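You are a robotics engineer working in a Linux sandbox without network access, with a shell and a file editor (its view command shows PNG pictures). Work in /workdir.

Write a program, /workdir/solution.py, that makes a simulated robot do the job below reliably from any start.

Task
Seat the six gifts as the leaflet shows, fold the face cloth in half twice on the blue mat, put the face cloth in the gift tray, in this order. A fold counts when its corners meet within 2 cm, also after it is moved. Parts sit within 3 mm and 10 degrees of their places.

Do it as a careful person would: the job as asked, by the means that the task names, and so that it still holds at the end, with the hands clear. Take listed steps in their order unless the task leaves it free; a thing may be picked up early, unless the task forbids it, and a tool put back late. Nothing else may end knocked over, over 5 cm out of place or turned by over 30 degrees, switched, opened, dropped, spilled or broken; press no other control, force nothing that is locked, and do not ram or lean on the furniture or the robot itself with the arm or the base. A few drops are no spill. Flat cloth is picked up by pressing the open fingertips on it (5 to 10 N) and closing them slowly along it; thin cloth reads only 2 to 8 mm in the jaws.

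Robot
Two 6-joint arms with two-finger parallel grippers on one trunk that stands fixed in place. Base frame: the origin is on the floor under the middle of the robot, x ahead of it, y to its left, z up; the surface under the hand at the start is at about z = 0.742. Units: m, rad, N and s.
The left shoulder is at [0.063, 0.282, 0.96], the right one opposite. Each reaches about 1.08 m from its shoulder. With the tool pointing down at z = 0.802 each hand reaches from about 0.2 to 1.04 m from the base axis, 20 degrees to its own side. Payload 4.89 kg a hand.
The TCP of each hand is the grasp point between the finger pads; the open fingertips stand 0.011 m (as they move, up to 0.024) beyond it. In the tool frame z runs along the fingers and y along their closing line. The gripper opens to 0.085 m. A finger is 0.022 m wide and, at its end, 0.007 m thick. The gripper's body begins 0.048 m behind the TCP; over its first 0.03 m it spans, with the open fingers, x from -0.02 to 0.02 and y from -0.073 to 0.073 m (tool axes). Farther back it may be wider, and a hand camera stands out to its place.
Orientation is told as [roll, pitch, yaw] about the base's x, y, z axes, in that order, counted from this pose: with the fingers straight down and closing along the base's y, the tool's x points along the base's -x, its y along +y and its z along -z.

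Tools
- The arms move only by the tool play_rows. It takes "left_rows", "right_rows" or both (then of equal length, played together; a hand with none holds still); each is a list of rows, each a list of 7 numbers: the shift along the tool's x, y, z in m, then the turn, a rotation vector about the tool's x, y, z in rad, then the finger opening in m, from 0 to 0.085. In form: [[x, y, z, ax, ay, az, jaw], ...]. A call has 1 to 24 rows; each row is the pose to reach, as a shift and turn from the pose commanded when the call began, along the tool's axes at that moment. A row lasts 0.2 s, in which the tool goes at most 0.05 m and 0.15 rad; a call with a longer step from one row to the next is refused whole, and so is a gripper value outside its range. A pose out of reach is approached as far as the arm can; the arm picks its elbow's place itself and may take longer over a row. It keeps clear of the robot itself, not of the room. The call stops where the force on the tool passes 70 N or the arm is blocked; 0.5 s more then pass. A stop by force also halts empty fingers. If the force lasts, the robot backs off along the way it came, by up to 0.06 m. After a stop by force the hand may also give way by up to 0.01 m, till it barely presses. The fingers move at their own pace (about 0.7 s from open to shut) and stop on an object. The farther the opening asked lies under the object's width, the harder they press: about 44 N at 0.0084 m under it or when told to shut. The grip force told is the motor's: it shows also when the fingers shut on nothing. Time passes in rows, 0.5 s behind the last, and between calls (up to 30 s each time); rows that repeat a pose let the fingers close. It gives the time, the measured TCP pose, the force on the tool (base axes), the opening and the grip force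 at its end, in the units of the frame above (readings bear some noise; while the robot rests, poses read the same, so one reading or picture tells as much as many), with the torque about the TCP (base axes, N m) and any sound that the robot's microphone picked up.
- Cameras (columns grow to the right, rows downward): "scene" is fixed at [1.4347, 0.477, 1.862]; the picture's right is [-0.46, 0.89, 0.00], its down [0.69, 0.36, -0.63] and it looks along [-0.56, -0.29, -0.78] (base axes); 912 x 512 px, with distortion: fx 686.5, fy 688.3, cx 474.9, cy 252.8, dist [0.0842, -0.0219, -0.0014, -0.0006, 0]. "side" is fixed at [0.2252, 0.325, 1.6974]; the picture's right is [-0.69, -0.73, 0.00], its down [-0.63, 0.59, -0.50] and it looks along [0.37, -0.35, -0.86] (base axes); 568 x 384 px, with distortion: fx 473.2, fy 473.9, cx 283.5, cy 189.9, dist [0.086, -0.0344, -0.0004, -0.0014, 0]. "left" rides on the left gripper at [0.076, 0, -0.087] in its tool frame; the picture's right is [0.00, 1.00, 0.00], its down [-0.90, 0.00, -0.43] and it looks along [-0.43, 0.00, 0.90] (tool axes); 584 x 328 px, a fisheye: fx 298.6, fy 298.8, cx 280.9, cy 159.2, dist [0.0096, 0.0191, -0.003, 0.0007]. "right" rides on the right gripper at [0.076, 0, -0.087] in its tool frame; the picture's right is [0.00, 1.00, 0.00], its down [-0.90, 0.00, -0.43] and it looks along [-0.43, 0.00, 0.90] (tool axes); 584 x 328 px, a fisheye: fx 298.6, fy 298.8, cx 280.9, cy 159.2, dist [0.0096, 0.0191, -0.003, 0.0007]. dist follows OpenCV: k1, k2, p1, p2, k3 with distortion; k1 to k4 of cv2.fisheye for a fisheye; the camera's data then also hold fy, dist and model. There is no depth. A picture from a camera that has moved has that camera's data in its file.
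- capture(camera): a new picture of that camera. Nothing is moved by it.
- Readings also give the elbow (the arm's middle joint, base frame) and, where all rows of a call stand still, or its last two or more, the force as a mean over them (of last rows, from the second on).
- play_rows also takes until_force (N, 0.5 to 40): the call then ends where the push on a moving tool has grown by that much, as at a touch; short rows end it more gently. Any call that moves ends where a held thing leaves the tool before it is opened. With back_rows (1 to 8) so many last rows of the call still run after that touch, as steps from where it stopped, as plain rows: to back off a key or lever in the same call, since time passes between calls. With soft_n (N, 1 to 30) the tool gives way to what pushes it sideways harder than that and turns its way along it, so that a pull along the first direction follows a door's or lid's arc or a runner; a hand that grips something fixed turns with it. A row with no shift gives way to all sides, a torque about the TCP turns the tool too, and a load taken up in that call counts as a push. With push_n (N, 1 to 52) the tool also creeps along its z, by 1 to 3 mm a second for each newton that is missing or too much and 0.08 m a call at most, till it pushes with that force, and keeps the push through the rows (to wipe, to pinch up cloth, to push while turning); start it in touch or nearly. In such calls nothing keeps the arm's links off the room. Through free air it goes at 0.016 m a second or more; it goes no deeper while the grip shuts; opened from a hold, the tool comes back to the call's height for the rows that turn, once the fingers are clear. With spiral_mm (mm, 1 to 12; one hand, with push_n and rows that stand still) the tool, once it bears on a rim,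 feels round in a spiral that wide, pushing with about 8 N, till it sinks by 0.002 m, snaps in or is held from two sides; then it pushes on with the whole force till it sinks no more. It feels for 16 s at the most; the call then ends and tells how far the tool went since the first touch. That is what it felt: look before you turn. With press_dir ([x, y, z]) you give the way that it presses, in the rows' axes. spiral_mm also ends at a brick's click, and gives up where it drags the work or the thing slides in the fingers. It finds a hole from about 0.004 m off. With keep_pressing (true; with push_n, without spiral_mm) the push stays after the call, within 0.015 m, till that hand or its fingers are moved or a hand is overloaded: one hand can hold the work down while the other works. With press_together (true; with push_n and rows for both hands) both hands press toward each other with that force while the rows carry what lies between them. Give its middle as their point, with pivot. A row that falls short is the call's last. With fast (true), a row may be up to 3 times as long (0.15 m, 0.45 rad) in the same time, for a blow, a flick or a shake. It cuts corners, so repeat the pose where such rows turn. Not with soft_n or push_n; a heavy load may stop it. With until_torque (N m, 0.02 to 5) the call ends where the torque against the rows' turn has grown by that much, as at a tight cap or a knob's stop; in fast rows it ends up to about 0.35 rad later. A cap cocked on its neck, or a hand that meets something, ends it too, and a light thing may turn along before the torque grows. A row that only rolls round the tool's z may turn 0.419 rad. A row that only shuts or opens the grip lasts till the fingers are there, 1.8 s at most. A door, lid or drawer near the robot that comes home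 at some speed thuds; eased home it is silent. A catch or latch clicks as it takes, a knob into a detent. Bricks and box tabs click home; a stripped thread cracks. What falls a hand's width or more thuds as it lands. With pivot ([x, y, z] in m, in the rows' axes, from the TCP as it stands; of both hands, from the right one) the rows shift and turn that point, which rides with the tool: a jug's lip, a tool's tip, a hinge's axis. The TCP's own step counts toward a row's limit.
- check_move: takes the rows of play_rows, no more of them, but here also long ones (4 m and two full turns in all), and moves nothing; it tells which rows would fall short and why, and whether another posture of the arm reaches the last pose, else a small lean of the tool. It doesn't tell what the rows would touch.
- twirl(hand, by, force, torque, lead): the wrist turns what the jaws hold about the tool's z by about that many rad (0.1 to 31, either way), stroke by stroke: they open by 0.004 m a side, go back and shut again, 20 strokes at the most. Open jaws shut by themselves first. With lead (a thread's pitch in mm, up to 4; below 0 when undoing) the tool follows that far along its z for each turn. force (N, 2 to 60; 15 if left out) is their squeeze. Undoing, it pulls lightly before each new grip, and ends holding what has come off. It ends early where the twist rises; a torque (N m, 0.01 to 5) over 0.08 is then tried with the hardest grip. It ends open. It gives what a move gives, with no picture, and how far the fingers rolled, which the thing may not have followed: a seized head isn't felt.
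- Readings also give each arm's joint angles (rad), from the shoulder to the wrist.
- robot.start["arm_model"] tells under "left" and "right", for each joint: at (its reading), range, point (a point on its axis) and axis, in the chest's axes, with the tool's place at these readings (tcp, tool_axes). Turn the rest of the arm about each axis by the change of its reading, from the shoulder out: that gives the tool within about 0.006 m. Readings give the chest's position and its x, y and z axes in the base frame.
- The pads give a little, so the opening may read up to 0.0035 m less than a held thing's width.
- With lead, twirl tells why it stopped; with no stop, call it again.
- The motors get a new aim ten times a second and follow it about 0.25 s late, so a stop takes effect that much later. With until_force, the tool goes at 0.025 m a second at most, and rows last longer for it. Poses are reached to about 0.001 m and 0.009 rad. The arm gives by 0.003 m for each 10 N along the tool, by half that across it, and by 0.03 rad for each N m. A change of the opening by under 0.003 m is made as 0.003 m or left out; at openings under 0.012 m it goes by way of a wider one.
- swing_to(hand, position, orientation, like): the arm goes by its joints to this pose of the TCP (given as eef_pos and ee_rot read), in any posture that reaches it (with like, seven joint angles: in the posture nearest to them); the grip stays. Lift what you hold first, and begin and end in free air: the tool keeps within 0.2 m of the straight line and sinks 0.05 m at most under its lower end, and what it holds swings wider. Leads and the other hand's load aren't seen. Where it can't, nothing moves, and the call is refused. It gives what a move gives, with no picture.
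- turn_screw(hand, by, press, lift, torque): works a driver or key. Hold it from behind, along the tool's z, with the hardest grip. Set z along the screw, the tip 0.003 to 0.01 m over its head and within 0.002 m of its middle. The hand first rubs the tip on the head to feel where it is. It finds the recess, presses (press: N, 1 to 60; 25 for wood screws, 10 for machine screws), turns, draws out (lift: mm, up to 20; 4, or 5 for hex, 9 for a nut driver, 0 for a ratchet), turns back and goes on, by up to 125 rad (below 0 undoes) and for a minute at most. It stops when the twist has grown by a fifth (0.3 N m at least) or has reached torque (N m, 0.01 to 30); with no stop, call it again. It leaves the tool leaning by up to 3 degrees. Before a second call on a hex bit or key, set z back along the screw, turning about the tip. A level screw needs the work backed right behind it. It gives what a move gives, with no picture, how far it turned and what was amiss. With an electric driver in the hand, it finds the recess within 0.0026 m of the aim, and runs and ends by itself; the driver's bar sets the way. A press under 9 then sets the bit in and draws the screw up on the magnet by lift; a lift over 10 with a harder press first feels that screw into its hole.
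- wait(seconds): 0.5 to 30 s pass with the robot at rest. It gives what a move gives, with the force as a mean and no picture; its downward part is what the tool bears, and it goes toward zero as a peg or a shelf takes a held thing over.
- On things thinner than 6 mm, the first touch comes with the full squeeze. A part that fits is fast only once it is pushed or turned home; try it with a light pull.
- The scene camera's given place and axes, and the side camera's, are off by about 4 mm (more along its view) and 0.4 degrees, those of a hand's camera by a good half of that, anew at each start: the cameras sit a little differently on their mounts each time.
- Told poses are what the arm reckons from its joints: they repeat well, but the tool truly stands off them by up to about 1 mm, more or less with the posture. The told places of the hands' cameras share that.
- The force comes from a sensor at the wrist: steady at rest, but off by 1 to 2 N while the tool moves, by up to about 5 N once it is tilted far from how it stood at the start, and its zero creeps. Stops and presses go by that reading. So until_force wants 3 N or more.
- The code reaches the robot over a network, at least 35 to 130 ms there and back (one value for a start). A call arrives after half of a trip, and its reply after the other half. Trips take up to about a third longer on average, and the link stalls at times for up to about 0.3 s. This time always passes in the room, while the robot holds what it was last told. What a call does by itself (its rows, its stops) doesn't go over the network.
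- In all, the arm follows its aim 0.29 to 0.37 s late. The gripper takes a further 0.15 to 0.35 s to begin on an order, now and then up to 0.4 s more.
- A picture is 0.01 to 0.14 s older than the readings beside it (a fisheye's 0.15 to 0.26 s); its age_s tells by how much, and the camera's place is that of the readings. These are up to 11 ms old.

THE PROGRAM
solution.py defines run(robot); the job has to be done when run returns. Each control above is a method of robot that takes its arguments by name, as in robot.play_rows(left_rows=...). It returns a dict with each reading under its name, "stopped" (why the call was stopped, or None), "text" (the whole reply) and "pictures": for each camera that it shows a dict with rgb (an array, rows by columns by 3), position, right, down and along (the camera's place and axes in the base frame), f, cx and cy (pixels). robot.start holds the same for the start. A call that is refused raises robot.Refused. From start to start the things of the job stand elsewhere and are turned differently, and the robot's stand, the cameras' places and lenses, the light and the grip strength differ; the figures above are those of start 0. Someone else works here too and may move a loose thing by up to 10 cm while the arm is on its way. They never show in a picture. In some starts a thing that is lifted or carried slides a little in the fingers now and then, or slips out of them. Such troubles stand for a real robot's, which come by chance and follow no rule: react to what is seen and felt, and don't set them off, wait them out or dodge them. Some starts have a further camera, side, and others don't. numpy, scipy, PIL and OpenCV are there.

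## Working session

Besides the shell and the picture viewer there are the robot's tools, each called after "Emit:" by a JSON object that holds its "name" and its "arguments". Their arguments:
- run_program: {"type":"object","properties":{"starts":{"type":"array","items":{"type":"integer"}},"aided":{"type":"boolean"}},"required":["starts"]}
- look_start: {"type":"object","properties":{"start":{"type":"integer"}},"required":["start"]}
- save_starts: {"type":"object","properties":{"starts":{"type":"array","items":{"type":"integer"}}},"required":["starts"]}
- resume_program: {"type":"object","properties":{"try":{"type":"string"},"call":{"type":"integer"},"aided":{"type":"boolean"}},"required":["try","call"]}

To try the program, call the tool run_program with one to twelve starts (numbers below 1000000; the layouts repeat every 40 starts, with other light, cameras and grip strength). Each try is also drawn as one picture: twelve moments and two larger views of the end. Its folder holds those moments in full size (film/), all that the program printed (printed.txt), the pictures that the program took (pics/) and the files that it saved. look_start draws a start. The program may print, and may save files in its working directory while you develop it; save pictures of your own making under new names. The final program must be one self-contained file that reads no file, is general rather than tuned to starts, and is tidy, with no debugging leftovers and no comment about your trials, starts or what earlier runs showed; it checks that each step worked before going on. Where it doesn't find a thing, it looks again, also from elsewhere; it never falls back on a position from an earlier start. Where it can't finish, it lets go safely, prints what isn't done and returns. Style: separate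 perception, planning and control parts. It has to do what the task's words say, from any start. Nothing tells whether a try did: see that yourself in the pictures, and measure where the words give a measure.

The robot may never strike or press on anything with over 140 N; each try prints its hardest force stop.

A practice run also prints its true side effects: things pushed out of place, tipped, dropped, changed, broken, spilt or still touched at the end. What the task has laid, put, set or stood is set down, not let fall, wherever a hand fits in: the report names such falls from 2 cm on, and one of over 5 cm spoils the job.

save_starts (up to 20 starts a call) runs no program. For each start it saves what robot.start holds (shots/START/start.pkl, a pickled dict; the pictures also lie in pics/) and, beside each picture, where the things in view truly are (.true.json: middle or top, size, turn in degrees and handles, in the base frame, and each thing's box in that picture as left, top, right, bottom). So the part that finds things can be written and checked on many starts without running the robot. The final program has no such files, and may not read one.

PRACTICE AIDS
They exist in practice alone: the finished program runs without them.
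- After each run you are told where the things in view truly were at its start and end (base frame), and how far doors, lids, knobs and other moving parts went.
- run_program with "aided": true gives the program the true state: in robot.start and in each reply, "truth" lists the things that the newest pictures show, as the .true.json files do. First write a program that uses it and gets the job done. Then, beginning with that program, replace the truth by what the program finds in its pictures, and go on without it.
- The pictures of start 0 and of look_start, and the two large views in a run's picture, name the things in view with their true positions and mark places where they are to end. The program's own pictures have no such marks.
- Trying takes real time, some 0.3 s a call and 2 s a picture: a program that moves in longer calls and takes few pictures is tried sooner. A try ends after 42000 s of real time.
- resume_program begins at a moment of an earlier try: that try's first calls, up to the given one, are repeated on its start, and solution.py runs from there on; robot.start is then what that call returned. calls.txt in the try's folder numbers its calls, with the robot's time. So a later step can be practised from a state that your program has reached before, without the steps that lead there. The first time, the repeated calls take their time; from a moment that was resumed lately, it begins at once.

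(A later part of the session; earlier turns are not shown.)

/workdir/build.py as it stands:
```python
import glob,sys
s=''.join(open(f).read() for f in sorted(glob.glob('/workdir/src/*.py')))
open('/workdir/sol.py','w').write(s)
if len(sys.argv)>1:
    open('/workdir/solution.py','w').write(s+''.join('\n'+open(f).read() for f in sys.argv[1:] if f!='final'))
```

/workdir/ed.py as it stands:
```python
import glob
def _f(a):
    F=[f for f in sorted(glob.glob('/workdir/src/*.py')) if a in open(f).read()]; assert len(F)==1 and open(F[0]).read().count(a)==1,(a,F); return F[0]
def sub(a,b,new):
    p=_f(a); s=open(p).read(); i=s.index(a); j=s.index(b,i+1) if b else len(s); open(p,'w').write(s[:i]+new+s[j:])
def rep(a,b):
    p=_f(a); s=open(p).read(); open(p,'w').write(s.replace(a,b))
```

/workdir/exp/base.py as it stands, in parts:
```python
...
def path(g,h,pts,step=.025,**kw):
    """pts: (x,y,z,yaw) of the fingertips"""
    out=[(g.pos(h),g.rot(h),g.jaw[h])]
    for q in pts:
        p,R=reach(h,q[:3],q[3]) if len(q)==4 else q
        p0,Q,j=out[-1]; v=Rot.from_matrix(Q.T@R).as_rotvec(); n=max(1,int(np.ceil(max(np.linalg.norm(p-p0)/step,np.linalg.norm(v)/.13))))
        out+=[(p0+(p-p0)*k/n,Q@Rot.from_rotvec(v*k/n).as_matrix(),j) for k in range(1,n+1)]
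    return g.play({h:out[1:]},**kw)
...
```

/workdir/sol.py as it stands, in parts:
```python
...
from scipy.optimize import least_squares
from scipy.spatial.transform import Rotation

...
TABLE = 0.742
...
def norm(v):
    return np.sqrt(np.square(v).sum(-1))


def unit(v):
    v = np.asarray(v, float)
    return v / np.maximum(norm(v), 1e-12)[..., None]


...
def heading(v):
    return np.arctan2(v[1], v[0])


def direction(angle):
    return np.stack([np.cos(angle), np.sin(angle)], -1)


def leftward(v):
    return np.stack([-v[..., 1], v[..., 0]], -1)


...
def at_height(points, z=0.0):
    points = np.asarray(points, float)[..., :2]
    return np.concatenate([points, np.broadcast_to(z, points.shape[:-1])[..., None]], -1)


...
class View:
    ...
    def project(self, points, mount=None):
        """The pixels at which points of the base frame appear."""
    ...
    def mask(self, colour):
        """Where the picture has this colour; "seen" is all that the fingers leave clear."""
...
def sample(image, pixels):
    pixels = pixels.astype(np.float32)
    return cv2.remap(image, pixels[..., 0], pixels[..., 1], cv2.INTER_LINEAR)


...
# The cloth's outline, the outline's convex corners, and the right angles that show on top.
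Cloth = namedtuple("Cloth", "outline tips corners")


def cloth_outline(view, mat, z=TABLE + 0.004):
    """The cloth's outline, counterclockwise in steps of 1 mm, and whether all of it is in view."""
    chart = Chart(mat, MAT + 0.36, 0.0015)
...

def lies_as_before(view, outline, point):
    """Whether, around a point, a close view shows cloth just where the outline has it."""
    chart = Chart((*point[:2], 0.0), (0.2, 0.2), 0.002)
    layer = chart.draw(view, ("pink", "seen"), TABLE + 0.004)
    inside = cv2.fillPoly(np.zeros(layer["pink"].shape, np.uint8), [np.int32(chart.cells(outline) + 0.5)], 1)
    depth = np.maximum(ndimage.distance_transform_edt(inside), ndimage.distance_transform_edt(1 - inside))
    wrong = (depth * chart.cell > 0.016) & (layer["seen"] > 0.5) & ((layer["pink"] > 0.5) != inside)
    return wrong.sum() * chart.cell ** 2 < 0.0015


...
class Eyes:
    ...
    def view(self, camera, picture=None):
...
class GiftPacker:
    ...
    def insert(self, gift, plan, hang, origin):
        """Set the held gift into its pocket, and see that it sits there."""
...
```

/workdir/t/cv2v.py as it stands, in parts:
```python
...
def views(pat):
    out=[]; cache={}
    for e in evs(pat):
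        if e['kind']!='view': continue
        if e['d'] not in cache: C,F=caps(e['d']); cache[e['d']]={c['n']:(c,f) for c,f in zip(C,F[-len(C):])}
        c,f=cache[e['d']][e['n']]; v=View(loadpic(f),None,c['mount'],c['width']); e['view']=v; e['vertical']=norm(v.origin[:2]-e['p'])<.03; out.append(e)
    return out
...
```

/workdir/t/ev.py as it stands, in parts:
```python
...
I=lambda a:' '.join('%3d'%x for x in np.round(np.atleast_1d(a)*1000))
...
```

View /workdir/v/m0.png

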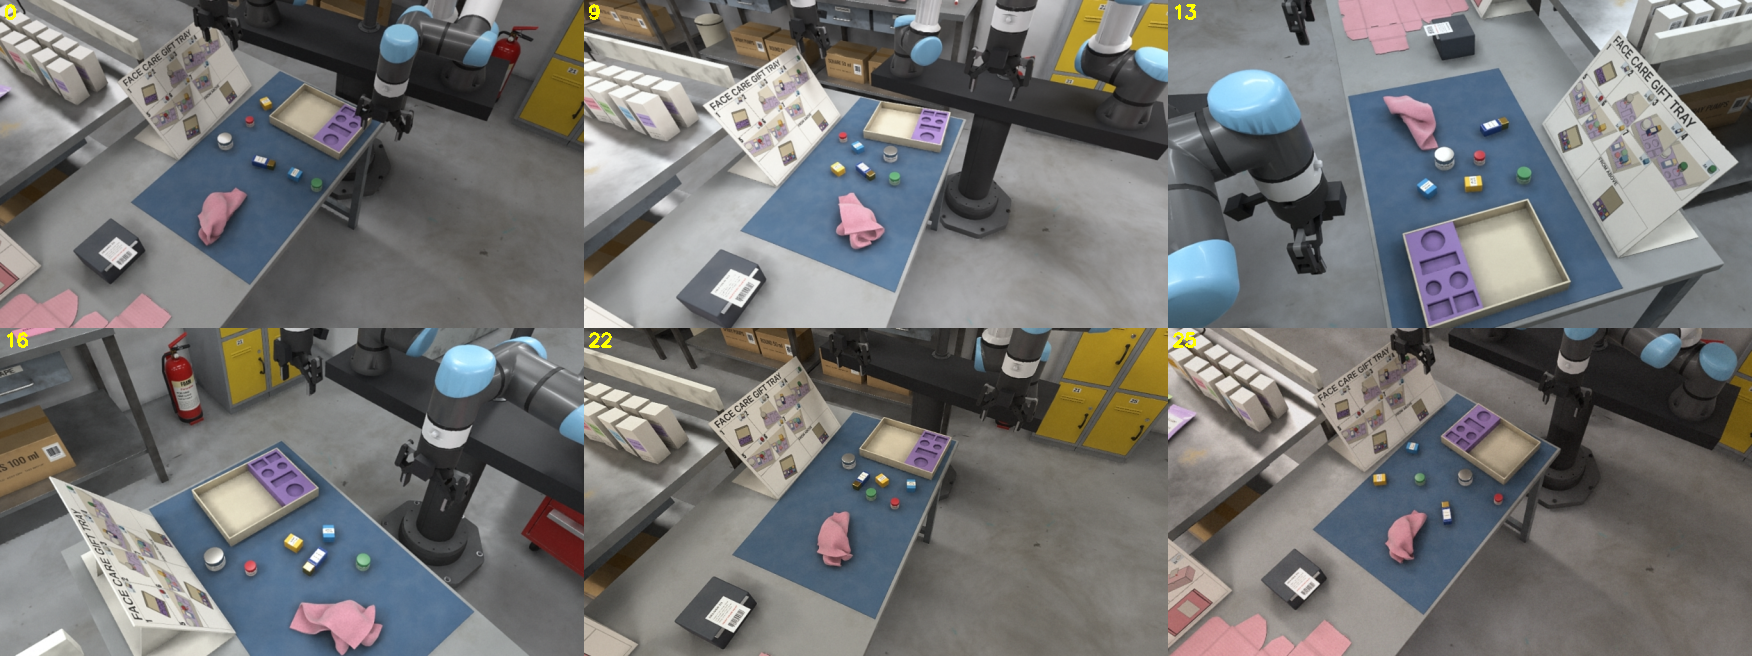

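```bash
cd /workdir && python - <<'E'
from ed import *
rep('def lies_as_before(','''def hem_line(view, image, corner, along, across, runs, depths, least):
    """A point and the way of the innermost edge across which an image rises by at least so much a mm."""
    slopes, steps = np.linspace(-0.35, 0.35, 15), np.arange(*depths, 0.0004)
    ways = along + slopes[:, None] * across
    middles = corner[:2] + np.mean(runs) * along + steps[:, None] * across
    points = middles + (np.linspace(-0.5, 0.5, 30)[:, None, None] * np.ptp(runs) * ways)[:, :, None]
    values = sample(image, view.project(at_height(points, corner[2])).reshape(-1, len(steps), 2))
    rise = ndimage.gaussian_filter1d(values.reshape(points.shape[:-1]), 1.3, order=1) / 0.4
    rise = np.abs(np.median(rise, 0))
    peaks, _ = find_peaks(rise.max(0), prominence=min(least, 0.6 * rise.max()))
    return (middles[peaks[-1]], unit(ways[rise[:, peaks[-1]].argmax()])) if len(peaks) else None


def measure_corner(view, corner, inward):
    """The hems at a corner of the folded cloth, from a view straight above it; or None."""
    sides = direction(inward + np.array([-1, 1]) * np.pi / 4)

    def meeting(image, near, *window):
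        lines = [hem_line(view, image, at_height(near, corner[2]), *ways, *window) for ways in (sides, sides[::-1])]
        if not all(lines):
            return near, None
        (a, a_way), (b, b_way) = lines
        return a + a_way * (leftward(b_way) @ (b - a)) / (leftward(b_way) @ a_way), np.array([a, b])

    pink, shade = cv2.GaussianBlur(view.mask("pink"), (0, 0), 1.0), view.shade()
    rough, hems = meeting(pink, corner, (0.03, 0.06), (-0.025, 0.025), np.inf)
    if hems is None or sample(view.clear, view.project(at_height(hems, corner[2]))[None]).min() < 1:
        return None
    outer, _ = meeting(pink, rough, (0.005, 0.027), (-0.007, 0.007), np.inf)
    edges = shade + 0.3 * pink
    top, _ = meeting(edges, outer, (0.03, 0.055), (-0.01, 0.04), 0.018)
    top, _ = meeting(edges, top, (0.004, 0.024), (-0.006, 0.006), 0.018)
    return Hems(outer, top, hems)


def lies_as_before(''')
rep('''Cloth = namedtuple("Cloth", "outline tips corners")
''','''Cloth = namedtuple("Cloth", "outline tips corners")
# At a folded corner: where the outermost hems meet, where those of the top layer meet, and a
# point farther along each of the outermost.
Hems = namedtuple("Hems", "outer top farther")
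''')
rep('from scipy.spatial.transform','from scipy.signal import find_peaks\nfrom scipy.spatial.transform')
E
python build.py; cat > t/mc.py <<'E'
import sys; sys.path.insert(0,'/workdir/t')
from cv2v import *
R=[]; rng=np.random.default_rng(0); bad=[]
for e in views(sys.argv[1]):
    if not e['vertical']: continue
    K=e['K'][:,:2]; near=np.nonzero(norm(K-e['p'])<.07)[0]; top=K[3] if e['z']>.015 and len(near)==4 else K[[k for k in near if k in (1,2)][0]]
    a=heading(-e['out']); S=direction(a+np.array([-1,1])*np.pi/4); h=measure_corner(e['view'],at_height(e['p']+rng.normal(0,.003,2),TABLE+e['z']),a+rng.normal(0,.04))
    if h is None: print(e['d'][-3:],e['n'],'None'); continue
    r=np.r_[S@h.outer-(K[near]@S.T).min(0),S@(h.top-top)]; R.append(r)
    if abs(r).max()>.003: print(e['d'][-3:],e['n'],len(near),I(r)); bad.append(e['n'])
R=np.array(R); print(len(R),'median',np.median(R,0)*1000,'mad',np.median(abs(R-np.median(R,0)),0)*1480); print(bad)
E
python t/mc.py 035
```

```text
123 259 4   0   2   0   3
123 284 4   1  -1   0  -5
123 417 2  -2   8  -2   1
123 419 2   5   0  -1  -2
123 462 None
123 474 4   0  -4   2  -1
123 684 2  -1  -1  -6   1
123 736 4   0   8  -1   0
126 341 2  -7  -2   2  -1
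129 297 4  -7  -3  -1  -1
129 495 2   0   4   0   1
129 679 4   1  -1   0   4
129 693 4  -3  -2  -1  -1
53 median [-0.7476 -0.5861 -0.6465 -0.4703] mad [1.1091 1.034  1.0076 1.0091]
[259, 284, 417, 419, 474, 684, 736, 341, 297, 495, 679, 693]
```

```bash
cd /workdir && wc -l src/*.py && cat src/00_head.py src/10_geometry.py
```

```text
   67 src/00_head.py
   80 src/10_geometry.py
  378 src/20_see.py
  152 src/25_see_cloth.py
  300 src/40_plan.py
  360 src/45_plan_cloth.py
  479 src/60_control.py
  102 src/65_control_cloth.py
   16 src/90_run.py
 1934 total
"""Pack the face care gift tray: seat six gifts, fold the face cloth twice, lay it in the tray.

The file has five parts: the things of the job, geometry, perception, planning and control.
Lengths are in metres, angles in radians, and a flat pose is (x, y, yaw) in the base frame.
"""
import itertools
import time
from collections import namedtuple
from contextlib import suppress

import cv2
import numpy as np
from scipy import ndimage
from scipy.optimize import least_squares
from scipy.signal import find_peaks
from scipy.spatial.transform import Rotation

# ======================================================================================
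# The things of the job
# ======================================================================================

HANDS = ("left", "right")
TABLE = 0.742
MAT = np.array([0.744, 0.456])

# The leaflet is an A3 sheet on a stand that leans back from the mat.
LEAFLET_WIDTH, LEAFLET_DEPTH, LEAFLET_HEIGHT = 0.42, 0.14, 0.263

# In the tray's frame y points from the insert to the compartment for the cloth.
TRAY = np.array([0.21, 0.29])
TRAY_RIM = TABLE + 0.035
TRAY_FLOOR = TABLE + 0.004
INSERT_TOP = TABLE + 0.034
POCKET_FLOOR = TABLE + 0.024
INSERT = (-0.1014, 0.1014, -0.1416, -0.0356)
COMPARTMENT = (-0.099, 0.099, -0.033, 0.139)

# period: the turn after which a gift looks the same again (0 for a round one).
# pocket: its place in the tray's frame, as the leaflet shows it.
# bands: the colours of its top along its length, as (colour, width, from, to).
Gift = namedtuple("Gift", "name width length height period pocket bands")
GIFTS = (
    Gift("face cream jar", 0.048, 0.048, 0.036, 0, (-0.0698, -0.0885),
         (("silver", 0.048, -0.024, 0.024),)),
    Gift("serum bottle", 0.028, 0.075, 0.024, 2 * np.pi, (-0.0154, -0.0885),
         (("yellow", 0.023, 0.017, 0.0375), ("white", 0.023, -0.0295, 0.0078))),
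    Gift("eye cream pot", 0.034, 0.034, 0.029, 0, (0.0318, -0.0635),
         (("green", 0.034, -0.017, 0.017),)),
    Gift("lip balm pot", 0.028, 0.028, 0.028, 0, (0.0318, -0.1145),
         (("red", 0.028, -0.014, 0.014),)),
    Gift("honey soap", 0.030, 0.040, 0.025, np.pi, (0.0770, -0.0633),
         (("yellow", 0.03, 0.0083, 0.02), ("white", 0.03, -0.0083, 0.0083),
          ("yellow", 0.03, -0.02, -0.0083))),
    Gift("sea salt soap", 0.030, 0.040, 0.025, np.pi, (0.0770, -0.1137),
         (("azure", 0.03, 0.0083, 0.02), ("white", 0.03, -0.0083, 0.0083),
          ("azure", 0.03, -0.02, -0.0083))),
)
# Where a gift is: its flat pose and the height that it stands on.
Spot = namedtuple("Spot", "pose foot")

CLOTH = 0.256


class Unfinished(Exception):
    """A step of the job could not be done."""


# ======================================================================================
# Geometry
# ======================================================================================

UP = np.array([0.0, 0.0, 1.0])


def norm(v):
    return np.sqrt(np.square(v).sum(-1))


def unit(v):
    v = np.asarray(v, float)
    return v / np.maximum(norm(v), 1e-12)[..., None]


def wrap(angle, period=2 * np.pi):
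    return (angle + period / 2) % period - period / 2


def heading(v):
    return np.arctan2(v[1], v[0])


def direction(angle):
    return np.stack([np.cos(angle), np.sin(angle)], -1)


def leftward(v):
    return np.stack([-v[..., 1], v[..., 0]], -1)


def turned(points, angle):
    c, s = np.cos(angle), np.sin(angle)
    return np.asarray(points, float) @ np.array([[c, s], [-s, c]])


def to_world(pose, points):
    return turned(points, pose[2]) + pose[:2]


def to_local(pose, points):
    return turned(np.asarray(points, float)[..., :2] - pose[:2], -pose[2])


def at_height(points, z=0.0):
    points = np.asarray(points, float)[..., :2]
    return np.concatenate([points, np.broadcast_to(z, points.shape[:-1])[..., None]], -1)


def box(x0, x1, y0, y1):
    """The corners of a rectangle, counterclockwise."""
    return np.array([[x0, y0], [x1, y0], [x1, y1], [x0, y1]])


def centred_box(size):
    return box(-size[0] / 2, size[0] / 2, -size[1] / 2, size[1] / 2)


def disc(diameter):
    return direction(np.linspace(0, 2 * np.pi, 48, endpoint=False)) * diameter / 2


def box_distance(pose, size, points):
    """How far points lie outside a rectangle; below zero inside it."""
    over = np.abs(to_local(pose, points)) - np.asarray(size) / 2
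    return norm(np.maximum(over, 0)) + np.minimum(over.max(-1), 0)


def along_outline(polygon, spacing, trim=0.0):
    """Points on a counterclockwise polygon with their outward normals."""
    points, normals = [], []
    for a, b in zip(polygon, np.roll(polygon, -1, 0)):
        way, length = unit(b - a), norm(b - a) - 2 * trim
        count = max(1, int(round(length / spacing)))
        points += [a + way * (trim + length * (k + 0.5) / count) for k in range(count)]
        normals += [-leftward(way)] * count
    return np.array(points), np.array(normals)
```

```bash
cd /workdir && cat src/20_see.py
```

```text
# ======================================================================================
# Perception
# ======================================================================================

# Chroma is (log red/green, log blue/green). Pictures are balanced so that the mat has this one.
MAT_CHROMA = np.array([-0.23, 0.19])

# Each colour: hue and its tolerance in degrees, least and most saturation, least and most
# log brightness over the mat's.
COLOURS = {
    "mat": (140, 25, 0.16, 0.45, -0.9, 0.4),
    "purple": (62, 22, 0.22, 0.9, -1.0, 1.0),
    "cream": (290, 45, 0.07, 0.35, -0.1, 2.0),
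    "pink": (12, 24, 0.17, 0.75, -1.0, 2.0),
    "white": (0, 180, -1.0, 0.18, -0.1, 2.0),
    "silver": (0, 180, -1.0, 0.18, -0.3, 2.0),
    "green": (218, 28, 0.2, 3.0, -0.8, 2.0),
    "red": (4, 22, 0.5, 3.0, -1.0, 2.0),
    "yellow": (285, 25, 0.3, 3.0, -1.0, 2.0),
    "azure": (155, 18, 0.46, 3.0, -0.5, 2.0),
}

# Mixes of red, green and blue that are higher on a colour than on what may lie around it.
CONTRASTS = {
    "purple": (0, -1, 1), "silver": (0, 1, -1), "white": (0.25, 0, 0.25), "green": (-0.5, 1, -0.5),
    "red": (0.5, -0.5, 0), "yellow": (0.25, 0.25, -0.5), "azure": (-0.7, 0.2, 0.5),
    "cream": (0.6, 0, -0.25),
}


class View:
    """A picture with its camera's model and its balanced colours."""

    def __init__(self, picture, balance=None, mount=None, opening=None):
        self.picture = picture
        self.origin = np.array(picture["position"], float)
        self.axes = np.array([picture[k] for k in ("right", "down", "along")], float)
        self.mount = np.zeros(6) if mount is None else mount
        self.rgb = np.asarray(picture["rgb"], np.float32)
        logs = np.log(cv2.GaussianBlur(self.rgb, (0, 0), 0.7) + 4)
        tone = np.dstack([logs[..., 0] - logs[..., 1], logs[..., 2] - logs[..., 1], logs.mean(-1)])
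        self.balance = self._balance(tone, balance)
        self.tone = (tone - self.balance).astype(np.float32)
        self.clear = np.ones(tone.shape[:2], np.float32)
        if opening is not None:
            self._hide_fingers(opening)
        self._masks = {}

    @staticmethod
    def _balance(tone, earlier):
        pixels = tone[::3, ::3].reshape(-1, 3)
        centre = MAT_CHROMA
        for radius in (0.16, 0.1, 0.08):
            near = pixels[norm(pixels[:, :2] - centre[:2]) < radius]
            if len(near) < 0.03 * len(pixels):
                return np.array([0.0, 0.0, 4.65]) if earlier is None else earlier
            centre = np.median(near, 0)
        return centre - [*MAT_CHROMA, 0.0]

    def _hide_fingers(self, opening):
        tool = self.axes.T @ CAMERA_AXES
        half, tip = opening / 2, finger_reach(opening)
        pad = [(x, y, z) for x in (-0.0125, 0.013) for y, z in (
            (half - 0.001, tip + 0.002), (half + 0.01, tip + 0.002), (half + 0.016, -0.02),
            (half - 0.001, -0.02))]
        link = [(x, y, z) for x in (-0.014, 0.016) for y, z in (
            (half, tip - 0.04), (half + 0.022, tip - 0.04), (0.072, -0.06), (0.012, -0.06))]
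        for part, side in itertools.product((pad, link), (1, -1)):
            corners = self.origin + (np.array(part) * [1, side, 1] - CAMERA_PLACE) @ tool.T
            hull = cv2.convexHull(self.project(corners).astype(np.int32))
            cv2.fillConvexPoly(self.clear, hull, 0.0)

    def project(self, points, mount=None):
        """The pixels at which points of the base frame appear."""
        mount = self.mount if mount is None else mount
        seen = (np.asarray(points, float) - self.origin) @ self.axes.T - mount[:3]
        x, y, z = np.moveaxis(seen + np.cross(seen, mount[3:]), -1, 0)
        lens = self.picture
        k = list(lens.get("dist", ())) + [0.0] * 5
        if lens.get("model") == "fisheye":
            off_axis = np.maximum(np.hypot(x, y), 1e-9)
            angle = np.minimum(np.arctan2(off_axis, z), 1.6)
            t = angle ** 2
            scale = angle * (1 + t * (k[0] + t * (k[1] + t * (k[2] + t * k[3])))) / off_axis
            u, v = x * scale, y * scale
        else:
            a, b = np.clip(np.stack([x, y]) / np.maximum(z, 1e-3), -3, 3)
            t = np.minimum(a * a + b * b, 2.0)
            scale = 1 + t * (k[0] + t * (k[1] + t * k[4]))
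            u = a * scale + 2 * k[2] * a * b + k[3] * (t + 2 * a * a)
            v = b * scale + 2 * k[3] * a * b + k[2] * (t + 2 * b * b)
        return np.stack([lens["f"] * u + lens["cx"], lens.get("fy", lens["f"]) * v + lens["cy"]], -1)

    def mask(self, colour):
        """Where the picture has this colour; "seen" is all that the fingers leave clear."""
        if colour == "seen":
            return self.clear
        if colour not in self._masks:
            hue, spread, pale, vivid, dark, bright = COLOURS[colour]
            u, v, level = np.moveaxis(self.tone, -1, 0)
            strength = np.hypot(u, v)
            match = ((np.abs(wrap(np.arctan2(v, u) - np.radians(hue))) <= np.radians(spread))
                     & (strength > pale) & (strength < vivid) & (level > dark) & (level < bright))
            if colour == "pink":  # in bright light its red is cut off, and only its blue tinge tells
                match |= (self.rgb[..., 0] > 243) & (self.rgb[..., 1] < 247) & (u > 0.02) & (v > 0.04)
            self._masks[colour] = self.clear * match
        return self._masks[colour]

    def shade(self):
        return np.log(self.rgb @ np.float32([0.25, 0.6, 0.15]) + 4)

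    def contrast(self, colour):
        red, blue, level = self.balance
        gains = np.exp((red + blue) / 3 - level - np.array([red, 0.0, blue]))
        return self.rgb @ np.float32(gains * CONTRASTS[colour])


def sample(image, pixels):
    pixels = pixels.astype(np.float32)
    return cv2.remap(image, pixels[..., 0], pixels[..., 1], cv2.INTER_LINEAR)


class Chart:
    """A grid on a level plane, onto which pictures are drawn as if seen from straight above."""

    def __init__(self, pose, size, cell):
        self.pose, self.cell = np.asarray(pose, float), cell
        self.half = np.round(np.asarray(size) / 2 / cell).astype(int)
        columns, rows = (np.arange(2 * h + 1) for h in self.half)
        self.points = self.place(np.stack(np.meshgrid(columns, rows), -1))

    def place(self, cells):
        return to_world(self.pose, (np.asarray(cells) - self.half) * self.cell)

    def cells(self, points):
        return to_local(self.pose, points) / self.cell + self.half

    def draw(self, view, colours, z):
        pixels = view.project(at_height(self.points, z))
        return {colour: sample(view.mask(colour), pixels) for colour in colours}

    def cover(self, layer, polygon, angle):
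        """For each cell: the layer's sum under the polygon put there, as an area."""
        corners = turned(polygon, angle - self.pose[2]) / self.cell
        reach = np.ceil(np.abs(corners).max(0)).astype(int)
        fine = np.zeros(4 * (2 * reach[::-1] + 1), np.float32)
        cv2.fillConvexPoly(fine, np.round((corners + reach) * 4 + 1.5).astype(np.int32), 1.0)
        kernel = cv2.resize(fine, None, fx=0.25, fy=0.25, interpolation=cv2.INTER_AREA)
        kernel *= area(polygon) / kernel.sum()
        return cv2.filter2D(layer, -1, kernel, borderType=cv2.BORDER_CONSTANT)

    def best(self, score, angles):
        """The pose with the highest score, where score(angle) rates every cell."""
        found = []
        for angle in angles:
            _, top, _, cell = cv2.minMaxLoc(score(angle))
            found.append((top, np.array([*self.place(cell), angle])))
        return max(found, key=lambda f: f[0])

    def search(self, score, period, step):
        if not period:
            return self.best(score, [0.0])
        _, pose = self.best(score, np.arange(0, period, step))
        return self.best(score, pose[2] + np.linspace(-0.8, 0.8, 9) * step)


def area(polygon):
    return cv2.contourArea(np.asarray(polygon, np.float32))


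def find_mat(views):
    chart = Chart((0.75, 0.0, 0.0), (1.5, 2.0), 0.005)
    layers = [chart.draw(view, ("mat", "seen"), TABLE) for view in views]
    blue, seen = (np.max([layer[k] for layer in layers], 0) for k in ("mat", "seen"))
    votes = 1.6 * blue - 0.6 * seen
    score, pose = chart.search(lambda a: chart.cover(votes, centred_box(MAT), a), np.pi, 0.05)
    return pose if score > 0.3 * MAT.prod() else None


def find_tray(view, mat, earlier=None):
    """A score from 0 to 1 and the tray's rough pose, turned about as it was earlier."""
    chart = Chart(mat, MAT + 0.2, 0.003)
    layer = chart.draw(view, ("purple", "cream", "mat"), INSERT_TOP)
    insert, compartment = box(*INSERT), box(*COMPARTMENT)

    def score(angle):
        if earlier is not None and np.cos(angle - earlier[2]) < 0:
            return np.zeros_like(layer["mat"])
        purple = chart.cover(layer["purple"] - layer["mat"], insert, angle) / area(insert)
        cream = chart.cover(layer["cream"] - layer["mat"], compartment, angle) / area(compartment)
        return purple * (0.75 + 0.25 * cream)

    return chart.search(score, 2 * np.pi, 0.1)


def leaflet_side(views, mat):
    """At which long side of the mat the leaflet stands: 1 for the mat's +y, or -1."""
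    rim, outward = along_outline(box(-0.5, 0.5, 0, 1), 0.1)
    spots = np.stack([rim - 0.04 * outward, rim + 0.04 * outward])
    flat, z = spots * [LEAFLET_WIDTH, LEAFLET_DEPTH], TABLE + spots[..., 1] * LEAFLET_HEIGHT
    guesses = list(itertools.product((1, -1), np.arange(-0.2, 0.21, 0.015),
                                     np.arange(-0.01, 0.051, 0.01), np.arange(-0.09, 0.091, 0.03)))
    points = np.array([
        at_height(to_world(mat, side * to_world(np.array([x, MAT[1] / 2 + gap, twist]), flat)), z)
        for side, x, gap, twist in guesses])
    scores = np.zeros(len(guesses))
    for view in views:
        pixels = view.project(points).reshape(len(guesses), -1, 2)
        paper = view.mask("white") * np.clip(view.tone[..., 2], 0, 0.6)
        bright, seen = (sample(image, pixels).reshape(len(guesses), 2, -1)
                        for image in (paper, view.clear))
        scores += (np.clip(bright[:, 0] - bright[:, 1], -0.2, 0.2) * seen.min(1)).mean(1)
    return guesses[scores.argmax()][0]


def top_outline(gift, margin=0.0):
    if not gift.period:
        return disc(gift.width + 2 * margin)
    return centred_box(np.array([gift.width, gift.length]) + 2 * margin)


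def band_outline(gift, band):
    _, width, start, end = band
    return box(-width / 2, width / 2, start, end) if gift.period else disc(width)


def find_gift(view, gift, chart, foot, allowed):
    """Match the colours of the gift's top; gives a score from 0 to 1 and the pose."""
    own = {band[0] for band in gift.bands}
    layer = chart.draw(view, own | {"seen"}, foot + gift.height)
    alike = np.max([layer[colour] for colour in own] + [0.6 * (1 - layer["seen"])], 0)
    inner, outer = top_outline(gift, 0.003), top_outline(gift, 0.011)

    def score(angle):
        shares = [chart.cover(layer[band[0]], band_outline(gift, band), angle)
                  / area(band_outline(gift, band)) for band in gift.bands]
        around = chart.cover(alike, outer, angle) - chart.cover(alike, inner, angle)
        inside = np.prod(np.clip(shares, 0, 1), 0) ** (1 / len(shares))
        return np.float32(allowed * inside * (1 - around / (area(outer) - area(inner))))

    return chart.search(score, gift.period, 0.2)


Edge = namedtuple("Edge", "points normals z colour")


def trace_edge(view, edge, pose, span):
    """Look for a modelled edge along its normals.

    Gives the pixels found, the normals in the picture, which points are in view and which of
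    those show an edge.
    """
    steps = np.linspace(-span, span, 2 * int(span / 0.00025) + 1)
    lines = edge.points[:, None] + edge.normals[:, None] * steps[:, None]
    pixels = view.project(at_height(to_world(pose, lines), edge.z))
    fall = -ndimage.gaussian_filter1d(sample(view.contrast(edge.colour), pixels), 2.5, order=1)
    peak = np.clip(fall.argmax(1), 1, len(steps) - 2)
    rows = np.arange(len(peak))
    before, top, after = (fall[rows, peak + k] for k in (-1, 0, 1))
    across = (pixels[rows, peak + 1] - pixels[rows, peak - 1]) / 2
    fraction = np.clip((after - before) / np.maximum(2 * (2 * top - before - after), 1e-9), -1, 1)
    in_view = sample(view.clear, pixels).min(1) > 0.99
    found = pixels[rows, peak] + fraction[:, None] * across
    return found, unit(across), in_view, in_view & (top > 0.012)


def fit_edges(shots, pose, spans, fit_mount=False):
    """Refine a pose, and if asked the camera's mount, so that modelled edges meet those seen.

    shots are pairs of a view and an edge. Gives the pose, the mount, and for each shot how many
    points agree with the fit and how many are in view.
    """
    guess = np.concatenate([pose, shots[0][0].mount])
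    doubt = np.array([0.02, 0.02, 0.3] + [0.0015] * 3 + [0.002] * 3)[:9 if fit_mount else 3]
    change = np.zeros(len(doubt))

    def state(change):
        return guess + np.pad(change * doubt, (0, 9 - len(doubt)))

    def misses(change):
        q = state(change)
        return [((view.project(at_height(to_world(q, edge.points), edge.z), q[3:]) - found)
                 * across).sum(1)[shown]
                for (view, edge), (found, across, _, shown) in zip(shots, traces)]

    def costs(change):
        miss, scale = np.concatenate(misses(change)), span / 0.0025
        return np.concatenate([np.sign(miss) * scale * np.log1p((miss / scale) ** 2) ** 0.5, change])

    for span in spans:
        for view, _ in shots:
            view.mount = state(change)[3:]
        traces = [trace_edge(view, edge, state(change), span) for view, edge in shots]
        change = least_squares(costs, change, max_nfev=30).x
    counts = [((np.abs(miss) < 1.3).sum(), trace[2].sum())
              for miss, trace in zip(misses(change), traces)]
    return state(change)[:3], state(change)[3:], np.array(counts)


def tray_shots(view, tray):
    """The insert's outline (its inner side's foot, if that shows) and the tray's far rims."""
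    camera, shots = to_local(tray, view.origin), []
    for outline, colour, top in ((box(*INSERT), "purple", INSERT_TOP),
                                 (centred_box(TRAY), "cream", TRAY_RIM)):
        points, normals = along_outline(outline, 0.004, 0.004)
        facing = ((camera - points) * normals).sum(1) > 0
        for outward in ((0, -1), (1, 0), (0, 1), (-1, 0)):
            side = (normals @ outward > 0.5) & ~(facing & (colour == "cream"))
            z = TRAY_FLOOR if outward == (0, 1) and facing[side].any() else top
            shots.append((view, Edge(points[side], normals[side], z, colour)))
    return [(view, edge) for view, edge in shots if len(edge.points)]


def measure_tray(view, tray):
    """The tray's exact pose from a close view, or None if it is not about where it was."""
    shots = tray_shots(view, tray)
    pose, _, counts = fit_edges(shots, tray, (0.008, 0.004, 0.002))
    ends = np.array([abs(edge.normals[0, 0]) > 0.5 for _, edge in shots])
    chart = Chart(pose, (0.4, 0.5), 0.003)
    purple = chart.draw(view, ["purple"], INSERT_TOP)["purple"]
    x, y = np.moveaxis(to_local(pose, chart.points), -1, 0)
    stray = (np.abs(x) > INSERT[1] + 0.006) | (y < INSERT[2] - 0.006) | (y > INSERT[3] + 0.025)
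    agrees = all(agreeing >= max(10, 0.35 * in_view)
                 for agreeing, in_view in (counts[ends].sum(0), counts[~ends].sum(0)))
    return pose if agrees and purple[stray].sum() < 0.1 * purple.sum() else None


def gift_edges(gift, pose, foot, camera):
    """The edges of a gift's top, less those whose side shows behind them."""
    edges, top = [], foot + gift.height
    for band in gift.bands:
        points, normals = along_outline(band_outline(gift, band), 0.0015, 0.002 * bool(gift.period))
        slant = ((to_local(pose, camera) - points) * normals).sum(1) / (camera[2] - top)
        inner = box_distance(np.zeros(3), (gift.width, gift.length), points + 0.002 * normals) < 0
        keep = (slant < 0.05) | (inner & bool(gift.period))
        edges.append(Edge(points[keep], normals[keep], top, band[0]))
    return edges


def measure_gift(view, gift, spot):
    """The gift's exact spot from a close view, or None if its top does not show there."""
    edges = gift_edges(gift, spot.pose, spot.foot, view.origin)
    pose, _, counts = fit_edges([(view, edge) for edge in edges], spot.pose, (0.005, 0.003, 0.002))
    agreeing, in_view = counts.sum(0)
    return Spot(pose, spot.foot) if agreeing > max(10, 0.45 * in_view) else None


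def sits_in(views, gift, pocket):
    """Whether a gift is down in its pocket; views from two sides also tell its height."""
    chart = Chart(pocket.pose, (0.13, 0.13), 0.001)
    rows, offsets = [(0, 0, 0.05)], [0.0]
    for view in views:
        score, pose = find_gift(view, gift, chart, pocket.foot,
                                norm(chart.points - pocket.pose[:2]) < 0.015)
        spot = measure_gift(view, gift, Spot(pose, pocket.foot)) if score > 0.3 else None
        if spot is None:
            continue
        if gift.period and abs(wrap(spot.pose[2] - pocket.pose[2], gift.period)) > np.radians(8):
            return False
        ray = at_height(spot.pose, pocket.foot + gift.height) - view.origin
        rows += [(1, 0, -ray[0] / ray[2]), (0, 1, -ray[1] / ray[2])]
        offsets += list(spot.pose[:2] - pocket.pose[:2])
    miss = np.linalg.lstsq(np.array(rows), np.array(offsets), rcond=None)[0]
    return len(rows) > 1 and norm(miss[:2]) < 0.0027 and miss[2] < 0.004


def spot_gift(view, gift, chart, tray):
    """The likeliest spot of a gift on the table, in the compartment or on the insert."""
    x, y = np.moveaxis(to_local(tray, chart.points), -1, 0)
    raised = (np.abs(x) < TRAY[0] / 2) & (y > -TRAY[1] / 2) & (y < INSERT[3])
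    found = [(*find_gift(view, gift, chart, foot, allowed), foot)
             for foot, allowed in ((TABLE, ~raised), (INSERT_TOP - 0.004, raised)) if allowed.any()]
    score, pose, foot = max(found, key=lambda f: f[0])
    if box_distance(tray, TRAY, pose) < 0:
        foot = max(foot, TRAY_FLOOR)
    return score, Spot(pose, foot)
```

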